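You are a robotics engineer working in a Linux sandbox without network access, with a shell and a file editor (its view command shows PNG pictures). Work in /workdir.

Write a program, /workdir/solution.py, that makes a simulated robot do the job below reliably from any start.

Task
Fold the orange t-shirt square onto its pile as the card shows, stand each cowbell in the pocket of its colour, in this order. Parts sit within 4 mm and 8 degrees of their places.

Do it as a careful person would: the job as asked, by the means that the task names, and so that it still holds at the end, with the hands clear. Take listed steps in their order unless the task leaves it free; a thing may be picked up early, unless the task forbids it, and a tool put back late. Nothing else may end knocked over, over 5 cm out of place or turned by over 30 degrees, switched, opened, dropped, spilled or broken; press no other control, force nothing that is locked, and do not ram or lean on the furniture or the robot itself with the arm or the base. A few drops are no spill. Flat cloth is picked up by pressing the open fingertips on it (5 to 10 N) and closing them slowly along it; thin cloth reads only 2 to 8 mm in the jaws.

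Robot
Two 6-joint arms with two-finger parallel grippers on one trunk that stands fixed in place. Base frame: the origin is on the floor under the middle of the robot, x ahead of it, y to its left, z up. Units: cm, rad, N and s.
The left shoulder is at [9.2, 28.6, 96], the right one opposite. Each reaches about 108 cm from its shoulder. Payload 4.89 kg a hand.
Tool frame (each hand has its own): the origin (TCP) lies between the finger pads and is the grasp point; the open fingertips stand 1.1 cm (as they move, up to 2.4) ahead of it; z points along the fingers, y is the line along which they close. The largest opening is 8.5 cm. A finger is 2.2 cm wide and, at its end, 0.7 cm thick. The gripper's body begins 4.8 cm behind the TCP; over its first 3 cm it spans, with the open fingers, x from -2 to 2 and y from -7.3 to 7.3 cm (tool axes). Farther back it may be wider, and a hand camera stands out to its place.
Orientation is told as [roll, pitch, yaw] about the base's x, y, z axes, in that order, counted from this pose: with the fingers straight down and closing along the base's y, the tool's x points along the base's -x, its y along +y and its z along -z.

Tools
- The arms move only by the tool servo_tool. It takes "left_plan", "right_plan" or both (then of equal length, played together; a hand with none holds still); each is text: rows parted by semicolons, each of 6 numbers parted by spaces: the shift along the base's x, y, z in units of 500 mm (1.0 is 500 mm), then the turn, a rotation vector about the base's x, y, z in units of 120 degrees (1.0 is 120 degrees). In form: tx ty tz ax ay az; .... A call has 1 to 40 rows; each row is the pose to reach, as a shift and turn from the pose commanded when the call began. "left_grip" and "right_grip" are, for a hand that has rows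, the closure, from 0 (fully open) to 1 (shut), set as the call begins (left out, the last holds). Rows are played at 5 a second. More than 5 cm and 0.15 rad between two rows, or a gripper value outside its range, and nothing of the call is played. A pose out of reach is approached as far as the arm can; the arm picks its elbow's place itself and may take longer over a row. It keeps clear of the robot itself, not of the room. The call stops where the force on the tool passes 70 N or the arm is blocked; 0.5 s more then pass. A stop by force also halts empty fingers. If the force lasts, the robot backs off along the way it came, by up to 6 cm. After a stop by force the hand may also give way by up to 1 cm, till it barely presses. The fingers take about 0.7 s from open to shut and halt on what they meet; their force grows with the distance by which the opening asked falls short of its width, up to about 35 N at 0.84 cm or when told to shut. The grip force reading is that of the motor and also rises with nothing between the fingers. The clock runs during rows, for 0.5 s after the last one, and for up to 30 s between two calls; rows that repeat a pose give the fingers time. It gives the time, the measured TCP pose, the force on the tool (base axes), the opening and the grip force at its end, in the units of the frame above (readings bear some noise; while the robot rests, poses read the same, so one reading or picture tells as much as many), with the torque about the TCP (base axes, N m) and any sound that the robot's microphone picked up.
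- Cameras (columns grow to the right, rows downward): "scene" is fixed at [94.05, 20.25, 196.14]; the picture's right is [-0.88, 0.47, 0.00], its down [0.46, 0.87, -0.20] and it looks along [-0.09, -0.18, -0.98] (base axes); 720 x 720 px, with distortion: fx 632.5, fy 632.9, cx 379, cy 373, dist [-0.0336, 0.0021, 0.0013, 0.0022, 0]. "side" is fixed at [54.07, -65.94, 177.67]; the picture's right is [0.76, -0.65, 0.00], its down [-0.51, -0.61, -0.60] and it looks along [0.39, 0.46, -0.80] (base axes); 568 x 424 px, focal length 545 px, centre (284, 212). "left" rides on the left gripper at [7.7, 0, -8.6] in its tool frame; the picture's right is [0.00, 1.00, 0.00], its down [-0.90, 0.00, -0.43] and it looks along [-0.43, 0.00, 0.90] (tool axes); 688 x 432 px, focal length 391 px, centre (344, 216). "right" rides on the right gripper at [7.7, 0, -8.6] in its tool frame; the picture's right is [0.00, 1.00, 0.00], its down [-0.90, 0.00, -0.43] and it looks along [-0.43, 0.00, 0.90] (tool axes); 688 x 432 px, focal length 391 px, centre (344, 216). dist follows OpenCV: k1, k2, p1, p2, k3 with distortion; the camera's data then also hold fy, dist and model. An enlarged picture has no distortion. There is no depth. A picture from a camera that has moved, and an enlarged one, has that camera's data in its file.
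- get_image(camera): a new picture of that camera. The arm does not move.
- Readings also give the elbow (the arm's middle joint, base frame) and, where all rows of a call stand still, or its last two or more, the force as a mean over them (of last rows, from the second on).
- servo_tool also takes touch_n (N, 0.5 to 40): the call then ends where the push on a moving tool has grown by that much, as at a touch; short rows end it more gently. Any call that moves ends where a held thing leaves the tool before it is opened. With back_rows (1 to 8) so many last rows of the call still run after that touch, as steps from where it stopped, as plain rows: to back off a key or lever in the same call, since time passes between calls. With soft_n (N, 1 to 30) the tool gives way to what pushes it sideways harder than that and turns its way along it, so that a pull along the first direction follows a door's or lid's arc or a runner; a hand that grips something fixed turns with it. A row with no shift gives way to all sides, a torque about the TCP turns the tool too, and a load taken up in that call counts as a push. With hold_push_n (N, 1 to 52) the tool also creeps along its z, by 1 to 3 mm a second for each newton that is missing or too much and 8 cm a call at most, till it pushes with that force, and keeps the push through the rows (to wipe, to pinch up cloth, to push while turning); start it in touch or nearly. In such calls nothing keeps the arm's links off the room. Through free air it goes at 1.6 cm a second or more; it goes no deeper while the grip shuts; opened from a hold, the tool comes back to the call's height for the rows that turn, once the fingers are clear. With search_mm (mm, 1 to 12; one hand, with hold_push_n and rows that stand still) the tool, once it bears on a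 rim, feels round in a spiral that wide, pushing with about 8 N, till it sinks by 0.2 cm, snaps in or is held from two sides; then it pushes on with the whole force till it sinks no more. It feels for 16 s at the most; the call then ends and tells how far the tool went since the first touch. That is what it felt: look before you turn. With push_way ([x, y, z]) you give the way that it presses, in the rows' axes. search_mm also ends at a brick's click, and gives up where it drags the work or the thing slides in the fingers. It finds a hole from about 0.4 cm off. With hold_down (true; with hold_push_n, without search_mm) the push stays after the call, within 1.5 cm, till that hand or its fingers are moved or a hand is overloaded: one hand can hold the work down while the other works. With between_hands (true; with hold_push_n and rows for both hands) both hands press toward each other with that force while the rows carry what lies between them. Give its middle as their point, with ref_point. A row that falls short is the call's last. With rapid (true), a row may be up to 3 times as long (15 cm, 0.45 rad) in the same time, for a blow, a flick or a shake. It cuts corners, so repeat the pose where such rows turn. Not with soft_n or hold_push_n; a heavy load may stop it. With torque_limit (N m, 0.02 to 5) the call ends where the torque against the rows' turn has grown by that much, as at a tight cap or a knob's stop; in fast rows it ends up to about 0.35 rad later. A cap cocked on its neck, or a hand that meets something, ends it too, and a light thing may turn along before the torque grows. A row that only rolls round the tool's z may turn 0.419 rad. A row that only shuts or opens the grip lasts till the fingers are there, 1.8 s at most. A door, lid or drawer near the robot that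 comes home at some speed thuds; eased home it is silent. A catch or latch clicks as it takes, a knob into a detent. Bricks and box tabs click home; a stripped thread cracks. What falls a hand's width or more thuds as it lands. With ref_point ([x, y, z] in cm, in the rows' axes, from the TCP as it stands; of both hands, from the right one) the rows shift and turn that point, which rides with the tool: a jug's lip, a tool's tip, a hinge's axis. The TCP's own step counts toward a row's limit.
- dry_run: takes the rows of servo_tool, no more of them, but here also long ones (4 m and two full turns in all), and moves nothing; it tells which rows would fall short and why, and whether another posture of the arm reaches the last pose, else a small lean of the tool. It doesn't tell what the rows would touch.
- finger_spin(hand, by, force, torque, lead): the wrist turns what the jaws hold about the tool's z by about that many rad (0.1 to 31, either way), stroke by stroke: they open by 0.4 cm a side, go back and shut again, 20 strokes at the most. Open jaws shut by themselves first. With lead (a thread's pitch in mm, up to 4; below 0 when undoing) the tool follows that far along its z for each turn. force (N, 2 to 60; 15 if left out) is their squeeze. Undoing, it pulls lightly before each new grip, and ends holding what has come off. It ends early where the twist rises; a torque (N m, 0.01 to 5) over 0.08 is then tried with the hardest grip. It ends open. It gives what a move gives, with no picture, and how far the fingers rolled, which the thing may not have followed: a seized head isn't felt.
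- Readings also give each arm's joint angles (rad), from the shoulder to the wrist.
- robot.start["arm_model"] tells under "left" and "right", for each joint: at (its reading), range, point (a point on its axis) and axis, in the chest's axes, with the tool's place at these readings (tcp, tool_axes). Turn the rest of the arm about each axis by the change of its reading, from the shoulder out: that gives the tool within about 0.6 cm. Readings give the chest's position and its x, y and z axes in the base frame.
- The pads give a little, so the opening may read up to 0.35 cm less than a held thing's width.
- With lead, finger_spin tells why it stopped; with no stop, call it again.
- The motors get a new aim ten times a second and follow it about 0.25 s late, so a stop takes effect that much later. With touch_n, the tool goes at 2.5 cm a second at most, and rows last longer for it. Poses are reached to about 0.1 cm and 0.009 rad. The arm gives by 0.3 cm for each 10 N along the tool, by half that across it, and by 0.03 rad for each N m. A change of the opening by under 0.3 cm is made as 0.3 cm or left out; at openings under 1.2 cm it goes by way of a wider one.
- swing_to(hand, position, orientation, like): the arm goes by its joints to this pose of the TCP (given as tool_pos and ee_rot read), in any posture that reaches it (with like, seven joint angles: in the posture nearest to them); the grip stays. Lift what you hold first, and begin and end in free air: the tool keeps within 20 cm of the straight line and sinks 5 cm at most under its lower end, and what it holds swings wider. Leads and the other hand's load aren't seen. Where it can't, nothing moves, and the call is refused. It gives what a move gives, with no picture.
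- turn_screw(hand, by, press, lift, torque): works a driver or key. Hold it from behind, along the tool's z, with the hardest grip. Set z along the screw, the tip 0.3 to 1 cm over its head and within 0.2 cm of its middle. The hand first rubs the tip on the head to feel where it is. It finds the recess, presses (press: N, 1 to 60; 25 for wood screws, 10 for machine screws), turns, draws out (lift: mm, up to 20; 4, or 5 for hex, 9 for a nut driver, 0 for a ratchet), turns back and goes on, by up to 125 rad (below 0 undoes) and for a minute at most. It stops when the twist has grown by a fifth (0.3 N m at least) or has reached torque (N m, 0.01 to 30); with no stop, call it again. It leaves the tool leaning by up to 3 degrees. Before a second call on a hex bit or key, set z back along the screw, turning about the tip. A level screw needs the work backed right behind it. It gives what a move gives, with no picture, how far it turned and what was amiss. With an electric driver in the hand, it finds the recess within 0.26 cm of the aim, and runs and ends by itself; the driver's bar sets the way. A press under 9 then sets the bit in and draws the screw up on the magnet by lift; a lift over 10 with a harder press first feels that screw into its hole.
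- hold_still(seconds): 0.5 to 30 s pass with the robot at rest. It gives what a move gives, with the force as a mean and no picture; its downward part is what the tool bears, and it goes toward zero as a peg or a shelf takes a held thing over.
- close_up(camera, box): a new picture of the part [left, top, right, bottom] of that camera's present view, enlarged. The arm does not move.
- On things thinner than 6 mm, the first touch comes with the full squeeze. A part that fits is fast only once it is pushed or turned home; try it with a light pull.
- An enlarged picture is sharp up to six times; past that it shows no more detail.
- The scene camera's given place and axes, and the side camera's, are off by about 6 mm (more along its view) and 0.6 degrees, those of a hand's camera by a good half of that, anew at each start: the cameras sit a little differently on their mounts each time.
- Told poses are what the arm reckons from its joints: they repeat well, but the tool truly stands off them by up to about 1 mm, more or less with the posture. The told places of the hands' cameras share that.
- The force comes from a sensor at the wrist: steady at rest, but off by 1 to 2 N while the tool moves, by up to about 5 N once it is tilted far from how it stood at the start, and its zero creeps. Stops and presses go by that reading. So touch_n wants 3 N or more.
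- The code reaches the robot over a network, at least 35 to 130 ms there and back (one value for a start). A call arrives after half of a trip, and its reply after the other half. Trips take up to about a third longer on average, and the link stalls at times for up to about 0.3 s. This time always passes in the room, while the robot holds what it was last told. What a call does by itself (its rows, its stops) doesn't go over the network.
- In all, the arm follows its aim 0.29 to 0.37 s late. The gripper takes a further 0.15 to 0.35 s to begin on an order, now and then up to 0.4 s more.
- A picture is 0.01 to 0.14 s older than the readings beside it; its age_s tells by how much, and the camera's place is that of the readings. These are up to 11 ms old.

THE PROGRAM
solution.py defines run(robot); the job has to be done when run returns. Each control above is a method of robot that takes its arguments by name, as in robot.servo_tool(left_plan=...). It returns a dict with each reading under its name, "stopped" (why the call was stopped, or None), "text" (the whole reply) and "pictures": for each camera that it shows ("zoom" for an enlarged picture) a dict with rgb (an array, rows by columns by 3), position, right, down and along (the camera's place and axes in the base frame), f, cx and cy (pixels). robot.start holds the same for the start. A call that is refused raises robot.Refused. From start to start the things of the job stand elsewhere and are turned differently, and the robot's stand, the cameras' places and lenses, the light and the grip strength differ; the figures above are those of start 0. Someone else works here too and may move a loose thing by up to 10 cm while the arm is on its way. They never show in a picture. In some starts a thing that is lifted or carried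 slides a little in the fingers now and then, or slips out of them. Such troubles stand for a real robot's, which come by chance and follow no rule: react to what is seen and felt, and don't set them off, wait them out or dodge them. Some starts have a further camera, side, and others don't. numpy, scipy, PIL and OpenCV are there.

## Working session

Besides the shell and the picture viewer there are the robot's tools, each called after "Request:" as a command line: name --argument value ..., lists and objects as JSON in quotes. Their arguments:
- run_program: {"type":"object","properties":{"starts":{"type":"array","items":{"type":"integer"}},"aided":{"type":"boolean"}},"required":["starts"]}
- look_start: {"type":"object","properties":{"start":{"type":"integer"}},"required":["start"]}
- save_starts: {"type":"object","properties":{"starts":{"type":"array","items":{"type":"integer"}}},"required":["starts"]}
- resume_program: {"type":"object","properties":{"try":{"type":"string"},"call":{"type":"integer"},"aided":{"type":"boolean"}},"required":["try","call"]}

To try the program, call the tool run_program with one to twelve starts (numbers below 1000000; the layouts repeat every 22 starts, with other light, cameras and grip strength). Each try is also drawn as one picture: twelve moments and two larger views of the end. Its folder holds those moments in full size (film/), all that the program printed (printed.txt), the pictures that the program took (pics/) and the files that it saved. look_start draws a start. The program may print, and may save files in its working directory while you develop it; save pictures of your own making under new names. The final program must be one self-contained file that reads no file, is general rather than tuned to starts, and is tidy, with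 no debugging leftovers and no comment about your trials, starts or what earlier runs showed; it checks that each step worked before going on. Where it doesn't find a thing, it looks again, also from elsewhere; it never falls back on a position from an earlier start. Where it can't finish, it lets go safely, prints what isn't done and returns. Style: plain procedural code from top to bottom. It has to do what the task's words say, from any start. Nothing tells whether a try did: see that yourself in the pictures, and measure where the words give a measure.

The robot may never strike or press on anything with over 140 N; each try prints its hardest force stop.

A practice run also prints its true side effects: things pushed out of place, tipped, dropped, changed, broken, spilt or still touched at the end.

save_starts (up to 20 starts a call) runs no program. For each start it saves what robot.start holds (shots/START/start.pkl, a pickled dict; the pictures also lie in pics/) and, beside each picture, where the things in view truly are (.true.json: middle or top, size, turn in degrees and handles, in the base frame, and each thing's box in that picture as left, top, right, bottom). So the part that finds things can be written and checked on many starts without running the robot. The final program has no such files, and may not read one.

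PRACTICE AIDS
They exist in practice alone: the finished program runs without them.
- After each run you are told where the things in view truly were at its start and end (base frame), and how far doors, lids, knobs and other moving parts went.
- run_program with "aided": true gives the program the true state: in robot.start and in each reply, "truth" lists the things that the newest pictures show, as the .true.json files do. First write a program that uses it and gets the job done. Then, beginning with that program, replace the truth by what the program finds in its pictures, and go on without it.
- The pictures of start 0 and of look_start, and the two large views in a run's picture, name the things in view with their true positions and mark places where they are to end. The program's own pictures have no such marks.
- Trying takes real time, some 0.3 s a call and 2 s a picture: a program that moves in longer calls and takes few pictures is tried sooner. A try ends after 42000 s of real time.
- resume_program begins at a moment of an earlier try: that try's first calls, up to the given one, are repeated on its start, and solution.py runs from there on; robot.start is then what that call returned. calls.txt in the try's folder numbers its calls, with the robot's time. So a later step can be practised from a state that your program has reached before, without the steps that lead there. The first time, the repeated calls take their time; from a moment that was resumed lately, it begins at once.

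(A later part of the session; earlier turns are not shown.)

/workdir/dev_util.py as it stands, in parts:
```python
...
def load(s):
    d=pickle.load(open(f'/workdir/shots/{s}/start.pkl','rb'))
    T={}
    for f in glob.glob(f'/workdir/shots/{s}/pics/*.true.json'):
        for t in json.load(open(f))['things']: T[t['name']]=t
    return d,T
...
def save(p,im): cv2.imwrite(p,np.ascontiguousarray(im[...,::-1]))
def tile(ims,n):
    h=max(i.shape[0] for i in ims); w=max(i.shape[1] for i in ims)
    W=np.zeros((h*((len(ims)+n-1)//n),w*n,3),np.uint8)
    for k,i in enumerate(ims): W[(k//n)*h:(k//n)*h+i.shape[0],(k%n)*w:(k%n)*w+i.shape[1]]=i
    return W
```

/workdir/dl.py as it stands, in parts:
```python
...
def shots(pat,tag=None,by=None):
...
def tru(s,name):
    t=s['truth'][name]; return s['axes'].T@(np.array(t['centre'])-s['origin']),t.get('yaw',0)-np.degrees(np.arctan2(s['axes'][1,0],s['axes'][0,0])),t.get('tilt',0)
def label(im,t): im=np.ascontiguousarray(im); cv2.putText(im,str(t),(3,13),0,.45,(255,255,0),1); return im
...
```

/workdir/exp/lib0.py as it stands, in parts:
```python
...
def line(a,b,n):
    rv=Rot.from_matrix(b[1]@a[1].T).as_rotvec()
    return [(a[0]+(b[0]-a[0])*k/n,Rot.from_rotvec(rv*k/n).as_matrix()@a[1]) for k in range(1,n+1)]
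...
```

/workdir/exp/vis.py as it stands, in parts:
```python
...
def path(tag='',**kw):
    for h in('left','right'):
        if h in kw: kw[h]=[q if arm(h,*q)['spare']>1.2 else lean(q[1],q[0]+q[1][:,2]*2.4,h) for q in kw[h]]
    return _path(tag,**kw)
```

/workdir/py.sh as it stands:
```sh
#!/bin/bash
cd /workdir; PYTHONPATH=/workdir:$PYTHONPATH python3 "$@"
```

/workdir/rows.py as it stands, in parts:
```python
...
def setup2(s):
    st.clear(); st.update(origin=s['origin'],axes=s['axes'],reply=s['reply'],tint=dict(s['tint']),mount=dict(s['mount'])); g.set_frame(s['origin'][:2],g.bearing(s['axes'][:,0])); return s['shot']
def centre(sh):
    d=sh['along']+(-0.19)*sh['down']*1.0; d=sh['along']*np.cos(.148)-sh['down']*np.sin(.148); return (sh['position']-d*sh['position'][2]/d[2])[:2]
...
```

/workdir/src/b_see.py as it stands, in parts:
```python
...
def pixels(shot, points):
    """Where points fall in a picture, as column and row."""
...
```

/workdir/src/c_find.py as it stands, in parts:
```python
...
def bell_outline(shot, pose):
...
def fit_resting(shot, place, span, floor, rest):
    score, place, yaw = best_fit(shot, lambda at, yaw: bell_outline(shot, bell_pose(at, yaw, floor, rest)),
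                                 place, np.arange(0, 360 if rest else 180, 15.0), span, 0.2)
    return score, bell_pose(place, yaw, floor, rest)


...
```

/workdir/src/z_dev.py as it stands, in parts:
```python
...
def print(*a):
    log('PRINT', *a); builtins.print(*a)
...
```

```bash
cd /workdir && cat > tmp/s60.py <<'E'
from rows import *
S=[s for s in shots('019_start1660') if s['by'].startswith('look<survey')]
out=[label(cv2.resize(s['shot']['rgb'],None,fx=1.25,fy=1.25),s['n']) for s in (S[3],S[4],S[5],S[6])]
save('/workdir/tmp/a.jpg',tile(out,2))
E
./py.sh tmp/s60.py; for k in 1658 1657 1650; do echo == $k; grep -E '^(SURVEY|PICK|CARRIED|ASIDE|LOWER|HELD|EXAMINED|DRAG|DROP|CHECK|PUSHED)|STOP.*held' runs/019_start$k/log.txt | sed -n '/DROPTEST/,$p' | cut -c1-130 | head -36; done
```

```text
== 1658
DROPTEST 3 [23.56, -33.51, 10.29]
CARRIED red False {'into_pocket': True}
EXAMINED red [21.87, -31.85] rest 1 floor 0.0 true [21.79, -31.8, 1.1] -44.25 94
SURVEY board [31.08, -33.9] 177.48 gol[31.6, -23.1] sil[57.8, -70.0] LYING2 red[21.9, -31.8] LYING1 blu[13.0, -3.2] gre[6.5, -14.1
PICK red ('left', 0, 3.6, [20.5, -34.0])
LOWER 0.01
CARRIED red True {}
ASIDE red True
SURVEY board [31.11, -33.9] 177.32 gol[31.6, -23.1] sil[57.0, -69.4] LYING2 red[20.6, -34.1] LYING1 blu[13.0, -3.2] gre[6.6, -14.0
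ASIDE silver False
DRAGBELL silver True
SURVEY board [31.08, -33.9] 177.32 gol[31.6, -23.1] red[20.6, -34.1] LYING1 sil[10.8, -84.3] LYING2 blu[13.0, -3.2] gre[6.5, -14.0
ASIDE silver False
DRAGBELL silver False
PICK red ('left', 38, 3.6, [20.5, -34.0])
LOWER -0.08
CARRIED red True {}
ASIDE red True
SURVEY board [31.11, -33.9] 177.48 gol[31.6, -23.1] red[20.5, -33.9] sil[10.9, -84.2] LYING2 blu[13.0, -3.2] gre[6.5, -14.0] seate
ASIDE silver False
DRAGBELL silver False
PICK red ('left', 0, 2.5, [31.1, -33.9])
HELD red fit-exp [0.0, -0.0, 0.03] swing 0.0 true-exp [0.03, -0.02, -0.03] tilt 1 true-fit [0.03, -0.02, -0.06] board true-fit [-0
LOWER 0.01
CARRIED red True {'into_pocket': True}
SURVEY board [31.12, -33.9] 177.48 gol[31.6, -23.1] red[31.1, -33.9] sil[57.3, -69.4] LYING2 blu[13.0, -3.2] gre[6.6, -14.0] seate
ASIDE silver False
DRAGBELL silver True
SURVEY board [31.12, -33.9] 177.48 gol[31.6, -23.1] red[31.1, -33.9] sil[10.9, -84.1] LYING2 blu[13.0, -3.2] gre[6.6, -14.0] seate
ASIDE silver False
DRAGBELL silver False
PICK green ('left', 0, 2.5, [30.9, -39.3])
HELD green fit-exp [-0.0, 0.0, 0.02] swing -0.0 true-exp [0.11, -0.05, -0.02] tilt 0 true-fit [0.11, -0.05, -0.04] board true-fit 
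LOWER 0.02
CARRIED green True {'into_pocket': True}
SURVEY board [31.11, -33.89] 177.48 gre[30.9, -39.3] gol[31.6, -23.1] red[31.1, -33.9] sil[10.8, -84.2] LYING2 blu[13.0, -3.2] sea
== 1657
DROPTEST 2 [18.31, -21.42, 7.33]
CARRIED silver False {'into_pocket': True}
EXAMINED silver [18.99, -21.23] rest 2 floor 0.0 true [18.57, -21.11, 2.3] -4.5 79
SURVEY board [12.62, -18.68] -2.32 gol[12.2, -29.5] blu[23.3, -11.7] sil[19.0, -21.2] LYING2 red[29.1, -14.8] gre[3.6, -5.7] seate
PICK silver None
CARRIED silver False {}
ASIDE silver True
EXAMINED silver [18.9, -21.22] rest 2 floor 0.0 true [18.57, -21.11, 2.3] -4.5 79
SURVEY board [12.65, -18.68] -2.32 gol[12.2, -29.5] blu[23.4, -11.7] sil[18.9, -21.2] LYING2 red[29.2, -14.8] gre[3.7, -5.7] seate
PICK silver None
CARRIED silver False {}
ASIDE silver True
EXAMINED silver [18.93, -21.25] rest 2 floor 0.0 true [18.57, -21.11, 2.3] -4.5 79
SURVEY board [12.65, -18.65] -2.32 gol[12.2, -29.4] blu[23.3, -11.7] sil[18.9, -21.3] LYING2 red[29.2, -14.8] gre[3.7, -5.7] seate
PICK silver None
CARRIED silver False {}
ASIDE silver True
EXAMINED silver [18.91, -21.26] rest 2 floor 0.0 true [18.57, -21.11, 2.3] -4.5 79
SURVEY board [12.65, -18.68] -2.32 gol[12.2, -29.5] blu[23.4, -11.6] sil[18.9, -21.3] LYING2 red[29.2, -14.9] gre[3.7, -5.7] seate
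PICK silver None
CARRIED silver False {}
ASIDE silver True
EXAMINED silver [18.93, -21.24] rest 2 floor 0.0 true [18.57, -21.11, 2.3] -4.5 79
SURVEY board [12.62, -18.68] -2.32 gol[12.2, -29.5] blu[23.3, -11.7] sil[18.9, -21.2] LYING2 red[29.1, -14.9] gre[3.6, -5.7] seate
PICK silver None
CARRIED silver False {}
ASIDE silver True
EXAMINED silver [18.95, -21.24] rest 2 floor 0.0 true [18.57, -21.11, 2.3] -4.5 79
SURVEY board [12.62, -18.68] -2.0 gol[12.2, -29.5] blu[23.4, -11.6] sil[19.0, -21.2] LYING2 red[29.3, -14.8] gre[3.7, -5.7] seated
PICK silver None
CARRIED silver False {}
ASIDE silver True
EXAMINED silver [18.89, -21.25] rest 2 floor 0.0 true [18.57, -21.11, 2.3] -4.5 79
SURVEY board [12.65, -18.68] -2.32 gol[12.2, -29.5] blu[23.4, -11.7] sil[18.9, -21.3] LYING2 red[29.2, -14.8] gre[3.7, -5.7] seate
PICK silver None
CARRIED silver False {}
== 1650
DROPTEST 3 [20.97, -25.25, 7.34]
CARRIED silver False {'into_pocket': True}
EXAMINED silver [25.53, -29.55] rest 2 floor 0.0 true [25.65, -29.47, 1.6] 172.75 96
SURVEY board [13.7, -21.42] 11.52 gol[15.9, -32.0] blu[25.8, -3.9] red[3.7, -29.7] sil[25.5, -29.5] LYING2 gre[3.3, -20.7] seated 
PICK silver None
CARRIED silver False {}
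ASIDE silver True
EXAMINED silver [25.51, -29.56] rest 2 floor 0.0 true [25.65, -29.47, 1.6] 172.75 96
SURVEY board [13.7, -21.45] 11.52 gol[15.9, -32.0] blu[25.8, -3.9] red[3.8, -29.7] sil[25.5, -29.6] LYING2 gre[3.3, -20.8] seated 
PICK silver None
CARRIED silver False {}
ASIDE silver True
EXAMINED silver [14.07, -27.11] rest 0 floor 2.1 true [25.65, -29.47, 1.6] 172.75 96
SURVEY board [13.7, -21.47] 11.52 gol[15.9, -32.1] blu[25.8, -4.0] red[3.8, -29.7] sil[14.1, -27.1] gre[3.3, -20.8] seated 1
PICK silver None
CARRIED silver False {'into_pocket': True}
EXAMINED silver [25.48, -29.55] rest 2 floor 0.0 true [25.65, -29.47, 1.6] 172.75 96
SURVEY board [13.7, -21.45] 11.52 gol[15.9, -32.0] blu[25.8, -3.9] red[3.8, -29.7] sil[25.5, -29.5] LYING2 gre[3.3, -20.8] seated 
PICK silver None
CARRIED silver False {}
ASIDE silver True
EXAMINED silver [13.87, -26.3] rest 1 floor 2.1 true [25.65, -29.47, 1.6] 172.75 96
SURVEY board [13.7, -21.5] 11.52 gol[15.9, -32.1] blu[25.8, -4.0] red[3.8, -29.7] sil[13.9, -26.3] LYING1 gre[3.3, -20.8] seated 1
PICK silver None
CARRIED silver False {}
ASIDE silver True
EXAMINED silver [25.51, -29.54] rest 2 floor 0.0 true [25.65, -29.47, 1.6] 172.75 96
SURVEY board [13.73, -21.47] 11.52 gol[15.9, -32.1] blu[25.8, -3.9] red[3.8, -29.7] sil[25.5, -29.5] LYING2 gre[3.3, -20.8] seated
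PICK silver ('left', 0, 2.5, [23.5, -17.5])
LOWER -0.02
CARRIED silver True {}
ASIDE silver True
SURVEY board [13.7, -21.47] 11.52 gol[15.9, -32.1] blu[25.8, -3.9] red[3.8, -29.7] sil[23.5, -17.6] LYING2 gre[3.3, -20.8] seated 
PICK silver None
CARRIED silver False {}
ASIDE silver True
```

View /workdir/tmp/a.jpg

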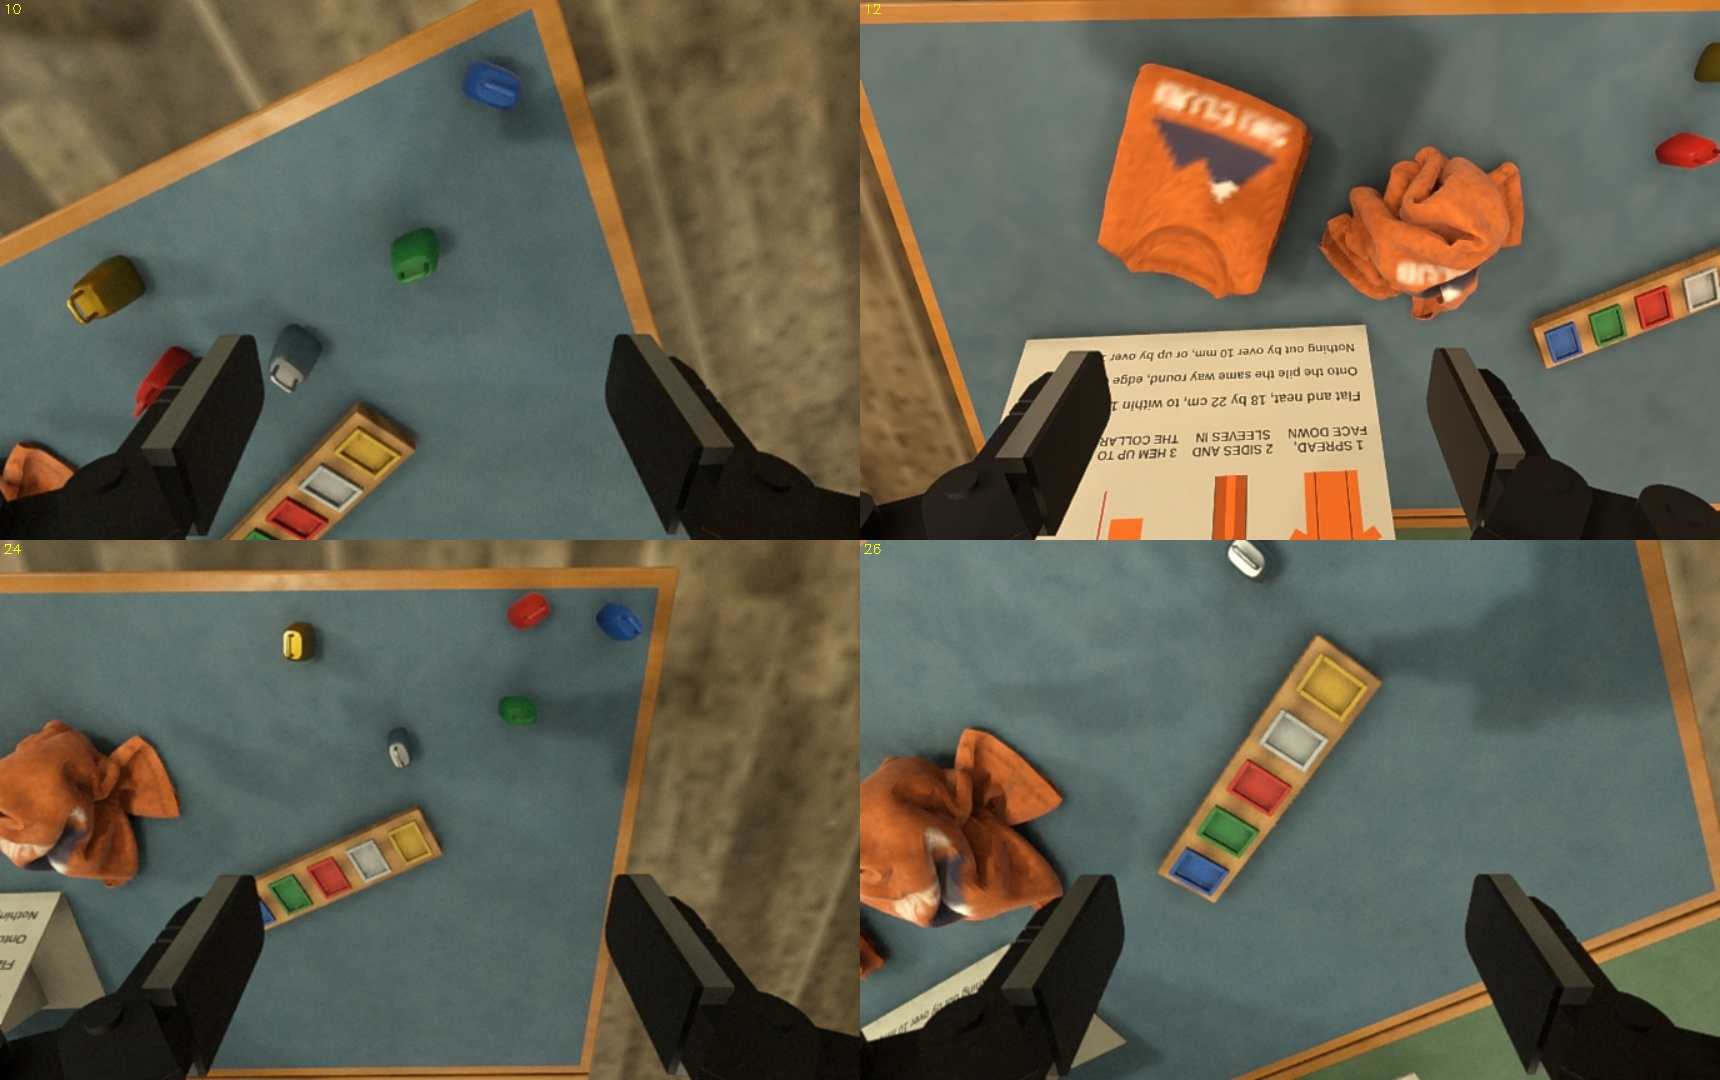

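```bash
cd /workdir && cat > tmp/pk2.py <<'E'
from rows import *
out=[]
for pat,lo in (('019_start1657',0),('019_start1650',0)):
  n=0
  for s in shots(pat,by='pick_bell'):
    t=tru(s,'silver cowbell')
    if t[2]<30: continue
    sh=setup2(s); st['tint']=s['tint']
    if np.linalg.norm(centre(sh)-t[0][:2])>14: continue
    n+=1
    if n not in (1,2,5,7): continue
    im=sh['rgb'].copy(); txt=[]
    for rest,c in enumerate(((255,0,0),(0,255,0),(0,128,255))):
        sc,p=g.fit_resting(sh,t[0][:2],3.0,0.0,rest); txt.append('%.2f'%sc)
        for a,b in g.pixels(sh,g.bell_outline(sh,p)).astype(int): cv2.line(im,tuple(a.tolist()),tuple(b.tolist()),c,1)
    print(s['start'],s['n'],txt,t); out.append(label(np.vstack([sh['rgb'][60:340,160:530],im[60:340,160:530]]),s['n']))
save('/workdir/tmp/a.jpg',tile(out,4))
E
./py.sh tmp/pk2.py; grep -E 'pick_bell|let_go_of' runs/019_start1657/log.txt | tail -8 | cut -c1-170;  grep -E '^(SURVEY|PICK|CARRIED|LOWER|HELD|EXAMINED|DRAG|DROP|CHECK|PUSHED)|STOP.*held' runs/019_start1650/log.txt | sed -n '/DROPTEST/,$p' | tail -n +28 | grep -v 'SURVEY\|CARRIED' | cut -c1-110 | head -50
```

```text
1657 196 ['0.19', '0.29', '0.38'] (array([ 18.5748055 , -21.10592776,   2.3       ]), np.float64(-4.5), 79)
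1657 204 ['0.20', '0.29', '0.36'] (array([ 18.5748055 , -21.10592776,   2.3       ]), np.float64(-4.5), 79)
1657 228 ['0.22', '0.29', '0.40'] (array([ 18.5748055 , -21.10592776,   2.3       ]), np.float64(-4.5), 79)
1657 244 ['0.20', '0.28', '0.32'] (array([ 18.5748055 , -21.10592776,   2.3       ]), np.float64(-4.5), 79)
1650 156 ['0.26', '0.25', '0.41'] (array([ 25.65397894, -29.46753746,   1.6       ]), np.float64(172.75), 96)
1650 164 ['0.26', '0.25', '0.30'] (array([ 25.65397894, -29.46753746,   1.6       ]), np.float64(172.75), 96)
1650 188 ['0.28', '0.48', '0.48'] (array([ 25.65397894, -29.46753746,   1.6       ]), np.float64(172.75), 96)
1650 214 ['0.26', '0.28', '0.51'] (array([ 23.40636054, -17.45761608,   1.6       ]), np.float64(-15.25), 96)
429 let_go_of_bell<carry_bell<set_aside t=1052.7 real=8805   | l [18.3, -20.9, 17.0] F[1.3, 2.0, -0.6] w3.59 g0
436 travel<pick_bell<carry_bell t=1070.3 real=8861   | l [14.4, -20.5, 8.3] F[0.5, 1.7, 0.1] w8.53 g0 | r [-7.7, -95.1, 28.3] F[-0.1, -0.3, 0.7] w8.48 g0
438 pick_bell<carry_bell<set_aside t=1072.8 real=8869   | l [17.5, -21.0, 5.8] F[0.9, 1.9, -0.3] w4.11 g0
439 pick_bell<carry_bell<set_aside t=1076.4 real=8878   | l [21.3, -21.0, 1.1] F[0.6, 1.5, 0.1] w4.11 g0
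440 set_fingers<pick_bell<carry_bell t=1078.4 real=8884   | l [21.4, -21.0, 1.0] F[0.5, 1.2, 0.1] w2.52 g30
447 set_fingers<let_go_of_bell<carry_bell t=1100.5 real=8964   | l [21.3, -21.0, 1.0] F[0.5, 1.1, 0.4] w3.59 g0
448 let_go_of_bell<carry_bell<set_aside t=1102.7 real=8970   | l [18.2, -21.0, 17.1] F[0.7, 1.7, -0.4] w3.59 g0
455 travel<pick_bell<carry_bell t=1119.4 real=9018   | l [14.3, -21.7, 8.3] F[1.1, 1.7, -0.6] w8.53 g0 | r [-7.7, -95.1, 28.3] F[0.3, 0.3, 0.3] w8.48 g0
PICK silver None
EXAMINED silver [23.44, -17.66] rest 2 floor 0.0 true [23.41, -17.46, 1.6] -15.25 96
PICK silver ('left', 52, 2.5, [23.5, -17.5])
LOWER -0.24
PICK silver ('left', 0, 2.5, [14.8, -26.8])
HELD silver fit-exp [0.04, -0.0, -0.04] swing 2.0 true-exp [-0.12, 0.02, -0.09] tilt 1 true-fit [-0.06, 0.02, 
LOWER 0.06
PICK red ('left', 0, 2.5, [13.7, -21.5])
HELD red fit-exp [-0.05, -0.0, 0.08] swing -0.0 true-exp [-0.03, 0.04, -0.01] tilt 0 true-fit [0.02, 0.04, -0.
LOWER -0.05
PICK green ('left', 0, 2.5, [12.6, -16.2])
DROPTEST 2 [6.51, -19.58, 7.31]
EXAMINED green [12.05, -16.71] rest 1 floor 2.1 true [30.02, -37.09, -72.9] 2.75 94
PICK green None
EXAMINED green [12.47, -15.34] rest 0 floor 2.1 true [30.02, -37.09, -72.9] 2.75 94
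PICK green None
EXAMINED green [12.07, -16.7] rest 1 floor 2.1 true [30.02, -37.09, -72.9] 2.75 94
PICK green None
EXAMINED green [12.04, -16.69] rest 1 floor 2.1 true [30.02, -37.09, -72.9] 2.75 94
PICK green None
EXAMINED green [12.45, -15.31] rest 0 floor 2.1 true [30.02, -37.09, -72.9] 2.75 94
PICK green None
EXAMINED green [12.45, -15.31] rest 0 floor 2.1 true [30.02, -37.09, -72.9] 2.75 94
PICK green None
EXAMINED green [12.34, -16.74] rest 0 floor 2.1 true [30.02, -37.09, -72.9] 2.75 94
PICK green None
EXAMINED green [12.01, -16.76] rest 1 floor 2.1 true [30.02, -37.09, -72.9] 2.75 94
PICK green None
EXAMINED green [12.0, -16.73] rest 1 floor 2.1 true [30.02, -37.09, -72.9] 2.75 94
PICK green None
EXAMINED green [12.02, -16.73] rest 1 floor 2.1 true [30.02, -37.09, -72.9] 2.75 94
PICK green None
EXAMINED green [12.44, -15.35] rest 0 floor 2.1 true [30.02, -37.09, -72.9] 2.75 94
PICK green None
EXAMINED green [12.07, -16.7] rest 1 floor 2.1 true [30.02, -37.09, -72.9] 2.75 94
PICK green None
EXAMINED green [11.99, -16.66] rest 1 floor 2.1 true [30.02, -37.09, -72.9] 2.75 94
PICK green None
EXAMINED green [12.02, -16.73] rest 1 floor 2.1 true [30.02, -37.09, -72.9] 2.75 94
PICK green None
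EXAMINED green [12.02, -16.76] rest 1 floor 2.1 true [30.02, -37.09, -72.9] 2.75 94
PICK green None
EXAMINED green [12.04, -16.71] rest 1 floor 2.1 true [30.02, -37.09, -72.9] 2.75 94
PICK green None
EXAMINED green [12.0, -16.66] rest 1 floor 2.1 true [30.02, -37.09, -72.9] 2.75 94
PICK green None
EXAMINED green [12.47, -15.36] rest 0 floor 2.1 true [30.02, -37.09, -72.9] 2.75 94
```

View /workdir/tmp/a.jpg

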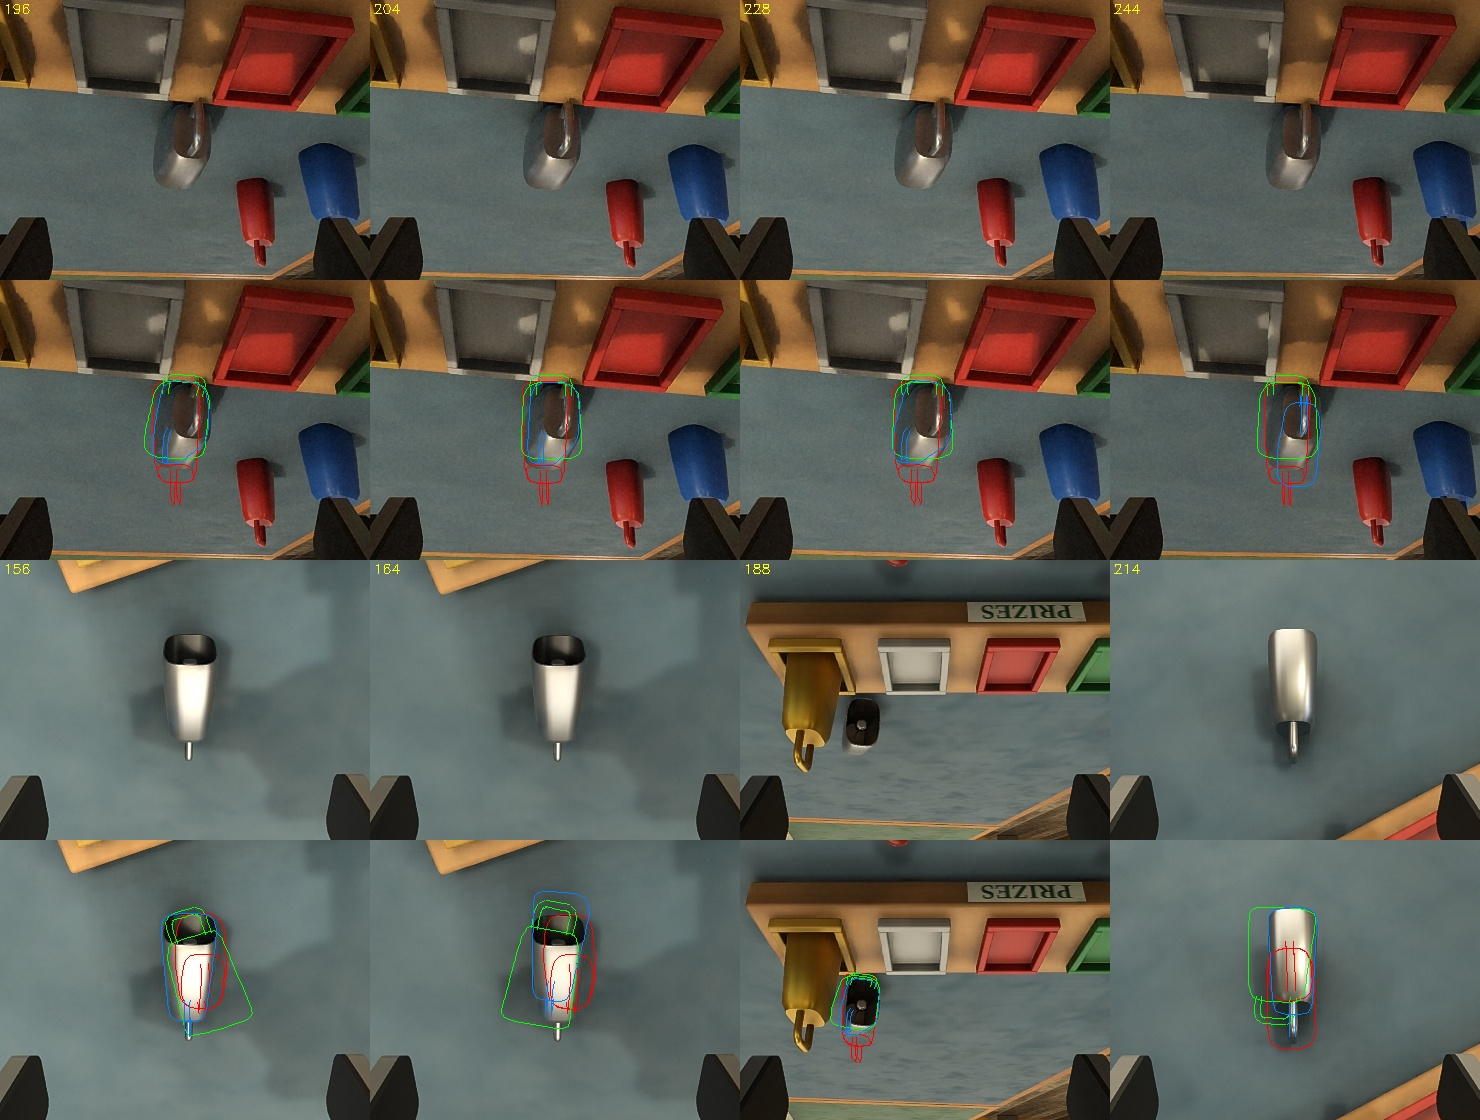

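```bash
cd /workdir && grep -E '^(43[6-9]|44[0-9]|19[5-9]|20[0-3]) |^PICK|^LOWER' runs/019_start1657/log.txt | uniq -c | tail -42 | cut -c1-170; for k in 1651 1652 1653 1654 1662 1663 1669; do echo == $k; grep -E '^(PICK|CARRIED.*False|EXAMINED|DRAG|DROP|CHECK)|STOP.*held' runs/019_start$k/log.txt | sed -n '/DROPTEST/,$p' | cut -c1-100 | tr '\n' ';' | sed 's/CARRIED [a-z]* False {[^}]*}//g; s/(.left., //g; s/(.right., /R /g' | cut -c1-1100; echo; done
```

```text
      1 LOWER 0.02
      1 PICK red ('left', 0, 2.5, [29.5, -14.5])
      1 LOWER 2.21
      1 PICK red ('left', 0, 2.5, [29.5, -14.5])
      1 LOWER 0.02
      1 PICK gold ('left', 0, 2.5, [12.2, -29.5])
      1 LOWER 0.09
      1 PICK silver ('left', 1, 2.5, [12.4, -24.1])
      1 195 travel<pick_bell<carry_bell t=516.1 real=7391   | l [14.3, -21.7, 8.3] F[-0.7, 1.3, -0.1] w8.53 g0 | r [-7.7, -95.1, 28.3] F[-0.1, 0.7, 0.7] w8.48 g0
      1 PICK silver None
      1 197 travel<look<survey t=519.6 real=7401   | l [9.3, -24.0, 42.2] F[-0.4, 0.1, 0.1] w8.53 g0 | r [-7.7, -95.1, 28.3] F[0.2, 0.7, 0.2] w8.48 g0
      1 199 travel<look<examine_bell t=525.0 real=7419   | l [18.4, -19.0, 18.9] F[-0.6, -0.7, 0.3] w8.53 g0 | r [-7.7, -95.1, 28.3] F[0.0, 0.3, 0.5] w8.48 g0
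      1 201 travel<look<examine_bell t=528.9 real=7427   | l [17.6, -21.8, 18.9] F[-0.8, 0.0, -0.4] w8.53 g0 | r [-7.7, -95.1, 28.3] F[-0.1, 0.4, 0.4] w8.48 g0
      1 203 travel<pick_bell<carry_bell t=533.0 real=7438   | l [14.2, -21.7, 8.3] F[-0.1, 1.9, 0.5] w8.53 g0 | r [-7.7, -95.1, 28.3] F[0.3, 0.2, 0.7] w8.48 g0
     21 PICK silver None
      1 PICK silver ('left', 38, 2.5, [23.5, -22.0])
      1 LOWER None
      1 LOWER -0.01
      1 PICK silver ('left', 38, 2.5, [23.5, -22.0])
      1 LOWER None
      1 LOWER -0.02
      1 PICK silver None
      1 PICK silver ('left', 38, 2.5, [23.5, -22.0])
      1 LOWER None
      1 LOWER 0.01
      1 436 travel<pick_bell<carry_bell t=1070.3 real=8861   | l [14.4, -20.5, 8.3] F[0.5, 1.7, 0.1] w8.53 g0 | r [-7.7, -95.1, 28.3] F[-0.1, -0.3, 0.7] w8.48 g0
      1 438 pick_bell<carry_bell<set_aside t=1072.8 real=8869   | l [17.5, -21.0, 5.8] F[0.9, 1.9, -0.3] w4.11 g0
      1 439 pick_bell<carry_bell<set_aside t=1076.4 real=8878   | l [21.3, -21.0, 1.1] F[0.6, 1.5, 0.1] w4.11 g0
      1 440 set_fingers<pick_bell<carry_bell t=1078.4 real=8884   | l [21.4, -21.0, 1.0] F[0.5, 1.2, 0.1] w2.52 g30
      1 PICK silver ('left', 38, 2.5, [23.5, -22.0])
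      1 441 carry_bell<set_aside<free_bell t=1083.8 real=8905   | l [23.5, -21.4, 4.2] F[1.5, 1.0, 0.9] w2.52 g31
      1 442 lower_bell<carry_bell<set_aside t=1085.4 real=8910   | l [23.5, -21.4, 3.2] F[2.0, 0.8, 1.3] w2.52 g31
      1 443 lower_bell<carry_bell<set_aside t=1088.2 real=8919   | l [23.5, -21.4, 1.3] F[1.8, 0.6, 1.7] w2.52 g31
      1 LOWER None
      1 444 carry_bell<set_aside<free_bell t=1093.8 real=8941   | l [21.3, -21.0, 5.3] F[0.7, 1.2, -0.8] w2.52 g31
      1 445 lower_bell<carry_bell<set_aside t=1096.2 real=8950   | l [21.4, -21.0, 2.2] F[0.5, 2.0, 0.0] w2.52 g31
      1 446 lower_bell<carry_bell<set_aside t=1098.7 real=8959 STOP stopped in row 10 (left hand): the force on the to  | l [21.4, -21.0, 0.9] F[0.9, 1.1, 1.1] w2.52 g31
      1 LOWER -0.05
      1 447 set_fingers<let_go_of_bell<carry_bell t=1100.5 real=8964   | l [21.3, -21.0, 1.0] F[0.5, 1.1, 0.4] w3.59 g0
      1 448 let_go_of_bell<carry_bell<set_aside t=1102.7 real=8970   | l [18.2, -21.0, 17.1] F[0.7, 1.7, -0.4] w3.59 g0
      1 449 travel<look<survey t=1105.9 real=8978   | l [9.3, -24.0, 42.2] F[1.1, -0.6, -0.2] w8.53 g0 | r [-7.7, -95.1, 28.3] F[0.4, -0.1, 0.1] w8.48 g0
      1 PICK silver None
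== 1651
DROPTEST 3 [15.36, -20.35, 7.28];;EXAMINED silver [6.21, -18.98] rest 2 floor 0.0 true [6.09, -18.81, 1.6] -9.0 96;PICK blue 0, 2.5, [4.0, -29.5]);EXAMINED silver [6.19, -18.98] rest 2 floor 0.0 true [6.09, -18.81, 1.6] -9.0 96;PICK silver 38, 2.5, [26.5, -22.0]);PICK silver 0, 2.5, [16.7, -27.2]);PICK red 0, 2.5, [16.6, -21.8]);PICK green 0, 2.5, [16.6, -16.4]);DROPTEST 2 [11.77, -12.57, 7.35];;EXAMINED green [3.91, -14.92] rest 2 floor 0.0 true [3.69, -14.91, 1.6] 3.0 96;PICK green 38, 2.5, [5.5, -20.5]);PICK green 0, 2.5, [16.6, -16.4]);PICK blue 0, 2.5, [16.6, -11.0]);CHECK True ['blue', 'gold', 'green', 'red', 'silver'];

== 1652
DROPTEST 0 [12.43, -34.34, 6.32];;EXAMINED silver [26.77, -11.35] rest 0 floor 0.0 true [26.78, -11.5, 2.9] 0.25 0;PICK silver 0, 2.5, [13.6, -34.4]);PICK red 0, 2.5, [13.0, -29.0]);PICK green 0, 2.5, [12.6, -23.6]);DROPTEST 3 [7.35, -18.7, 7.34];;EXAMINED green [1.41, -20.89] rest 2 floor 0.0 true [1.42, -21.01, 1.6] -167.75 96;PICK green 38, 2.5, [23.5, -28.0]);PICK green 0, 2.5, [12.6, -23.6]);PICK blue 0, 2.5, [12.2, -18.3]);CHECK True ['blue', 'gold', 'green', 'red', 'silver'];

== 1653
DROPTEST 0 [23.54, -29.35, 6.34];;EXAMINED silver [36.9, -3.97] rest 0 floor 0.0 true [36.92, -3.97, 2.9] -41.0 0;PICK silver 0, 2.5, [23.6, -29.0]);PICK red 0, 2.5, [22.4, -23.7]);PICK green 1, 2.5, [21.1, -18.4]);DROPTEST 3 [20.68, -13.05, 7.33];;EXAMINED green [21.81, -5.78] rest 0 floor 0.0 true [21.86, -5.88, 2.9] -129.0 0;PICK green 0, 2.5, [21.1, -18.5]);PICK blue 0, 2.5, [19.9, -13.2]);CHECK True ['blue', 'gold', 'green', 'red', 'silver'];

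== 1654
DROPTEST 1 [15.55, -24.81, 7.32];;EXAMINED silver [25.73, -25.8] rest 1 floor 0.0 true [25.99, -25.72, 1.1] 148.5 94;PICK silver 38, 3.6, [5.5, -25.0]);PICK silver 1, 2.5, [15.8, -25.7]);PICK red 0, 2.5, [15.8, -20.3]);211 carry_bell<seat_bells t=523.9 real=6764 STOP stopped in row 5 (left hand): the held thing left  ;;EXAMINED red [10.02, -16.23] rest 0 floor 0.0 true [10.1, -16.36, 2.9] -179.5 0;PICK red 0, 2.5, [15.8, -20.3]);DROPTEST 0 [15.92, -20.68, 6.28];;EXAMINED red [9.95, -16.24] rest 0 floor 0.0 true [10.1, -16.36, 2.9] -177.5 0;PICK red 0, 2.5, [15.8, -20.3]);PICK green 0, 2.5, [15.7, -14.9]);PICK blue 14, 2.5, [15.7, -9.5]);CHECK False ['blue', 'green', 'red', 'silver'];EXAMINED gold [16.52, -30.85] rest 0 floor 2.1 true [16.43, -31.1, 5.0] 0.5 10;PICK gold 0, 2.5, [15.8, -31.1]);CHECK True ['blue', 'gold', 'green', 'red', 'silver'];

== 1662
DROPTEST 1 [27.85, -38.62, 7.36];;EXAMINED silver [37.5, -43.6] rest 1 floor 0.0 true [37.41, -43.64, 1.1] 140.0 94;PICK silver None;;EXAMINED silver [37.63, -51.63] rest 1 floor 0.0 true [37.61, -51.64, 1.1] 138.0 94;PICK silver R 38, 3.6, [14.5, -34.0]);PICK silver 0, 2.5, [26.2, -38.7]);PICK red 0, 2.5, [25.4, -33.4]);PICK green 0, 2.5, [24.5, -28.1]);DROPTEST 0 [25.19, -27.81, 6.28];;EXAMINED green [9.7, -2.45] rest 0 floor 0.0 true [9.51, -2.44, 2.9] 128.0 0;PICK green 0, 2.5, [24.5, -28.1]);PICK blue 0, 2.5, [23.6, -22.8]);CHECK True ['blue', 'gold', 'green', 'red', 'silver'];

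== 1663
DROPTEST 1 [29.16, -17.01, 7.3];;EXAMINED gold [40.68, -13.91] rest 2 floor 0.0 true [40.78, -13.8, 1.6] -151.5 96;PICK green None;;EXAMINED gold [40.55, -13.86] rest 2 floor 0.0 true [40.64, -13.8, 1.6] -152.5 96;EXAMINED green [41.4, -17.63] rest 0 floor 0.0 true [41.52, -17.61, 2.9] 83.5 0;PICK green None;;EXAMINED gold [40.44, -13.88] rest 2 floor 0.0 true [40.57, -13.88, 1.6] -153.5 96;EXAMINED green [41.42, -17.64] rest 0 floor 0.0 true [41.52, -17.61, 2.9] 83.5 0;PICK green 26, 2.5, [50.5, -22.0]);EXAMINED gold [40.45, -13.81] rest 2 floor 0.0 true [40.57, -13.88, 1.6] -153.5 96;PICK gold 38, 2.5, [20.5, -26.5]);PICK gold 0, 2.5, [29.4, -15.4]);PICK silver 0, 2.5, [24.0, -15.9]);PICK red 0, 2.5, [18.6, -16.4]);DROPTEST 0 [18.67, -16.92, 6.35];;EXAMINED red [41.39, -26.44] rest 0 floor 0.0 true [41.46, -26.53, 2.9] -138.5 0;PICK red 0, 2.5, [18.6, -16.4]);PICK green 0, 2.5, [13.2, -16.8]);PICK blue 0, 2.5, [7.9, -17.3]);414 carry_bell<seat_bells t=930.6 real=7945 STOP stopped in row 24 (left hand): the held thing left ;;EXAMINED blue [11.11, -30.06] rest 1 floor 0.0 true [11.22

== 1669
DROPTEST 0 [17.43, -21.7, 7.19];;EXAMINED silver [6.55, -7.41] rest 0 floor 0.0 true [6.54, -7.4, 2.9] 99.25 0;PICK silver 0, 2.5, [17.6, -22.0]);PICK red 0, 2.5, [17.2, -27.4]);PICK green 0, 2.5, [16.9, -32.8]);DROPTEST 3 [9.21, -32.55, 7.27];;EXAMINED green [10.69, -38.5] rest 1 floor 0.0 true [10.63, -38.46, 1.1] -150.75 94;DRAGBELL green True;EXAMINED green [5.87, -39.16] rest 1 floor 0.0 true [5.82, -39.1, 1.1] -150.75 94;PICK green R 52, 3.6, [7.0, -26.5]);PICK green 0, 2.5, [16.9, -32.8]);PICK blue 14, 2.5, [16.5, -38.1]);CHECK True ['blue', 'gold', 'green', 'red', 'silver'];
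```

```bash
cd /workdir && cat > tmp/ds.py <<'E'
"""collects distinct survey / examine / hover shots with truth into tmp/ds.pkl (file names only)"""
from dl import *
out=[]
for pat in ('014*','015*','016*','018*','019*'):
    seen={}
    for d in sorted(glob.glob('/workdir/runs/'+pat)):
        if not os.path.exists(d+'/shots.pkl'): continue
        files=[f for f in sorted(glob.glob(d+'/pics/*.png'),key=lambda f:int(os.path.basename(f).split('_')[0])) if not os.path.basename(f).startswith('000_')]
        keys=set(); S=pickle.load(open(d+'/shots.pkl','rb'))
        for i,s in enumerate(S):
            by=s['by']; kind='examine' if 'examine' in by else 'hover' if by.startswith('pick_bell') else 'survey' if by.startswith('look<survey<') or by.startswith('look<first') or by=='look<survey' else None
            if not kind or i>=len(files) or 'prize board' not in s['truth'] or s['shot']['camera'] not in s['tint']: continue
            B={c:tru(s,c+' cowbell') for c in ('gold','silver','red','green','blue') if c+' cowbell' in s['truth']}
            key=(kind,tuple(np.round(s['shot']['position']/4)),tuple((c,tuple(np.round(b[0]/2))) for c,b in B.items()))
            if key in keys: continue
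            keys.add(key); s.update(file=files[i],kind=kind,bells=B,board=tru(s,'prize board'),start=int(d.split('start')[-1]),dir=d); out.append(s)
pickle.dump(out,open('/workdir/tmp/ds.pkl','wb'))
import collections; print(collections.Counter(s['kind'] for s in out))
E
./py.sh tmp/ds.py
```

```text
Counter({'survey': 635, 'hover': 350, 'examine': 108})
```

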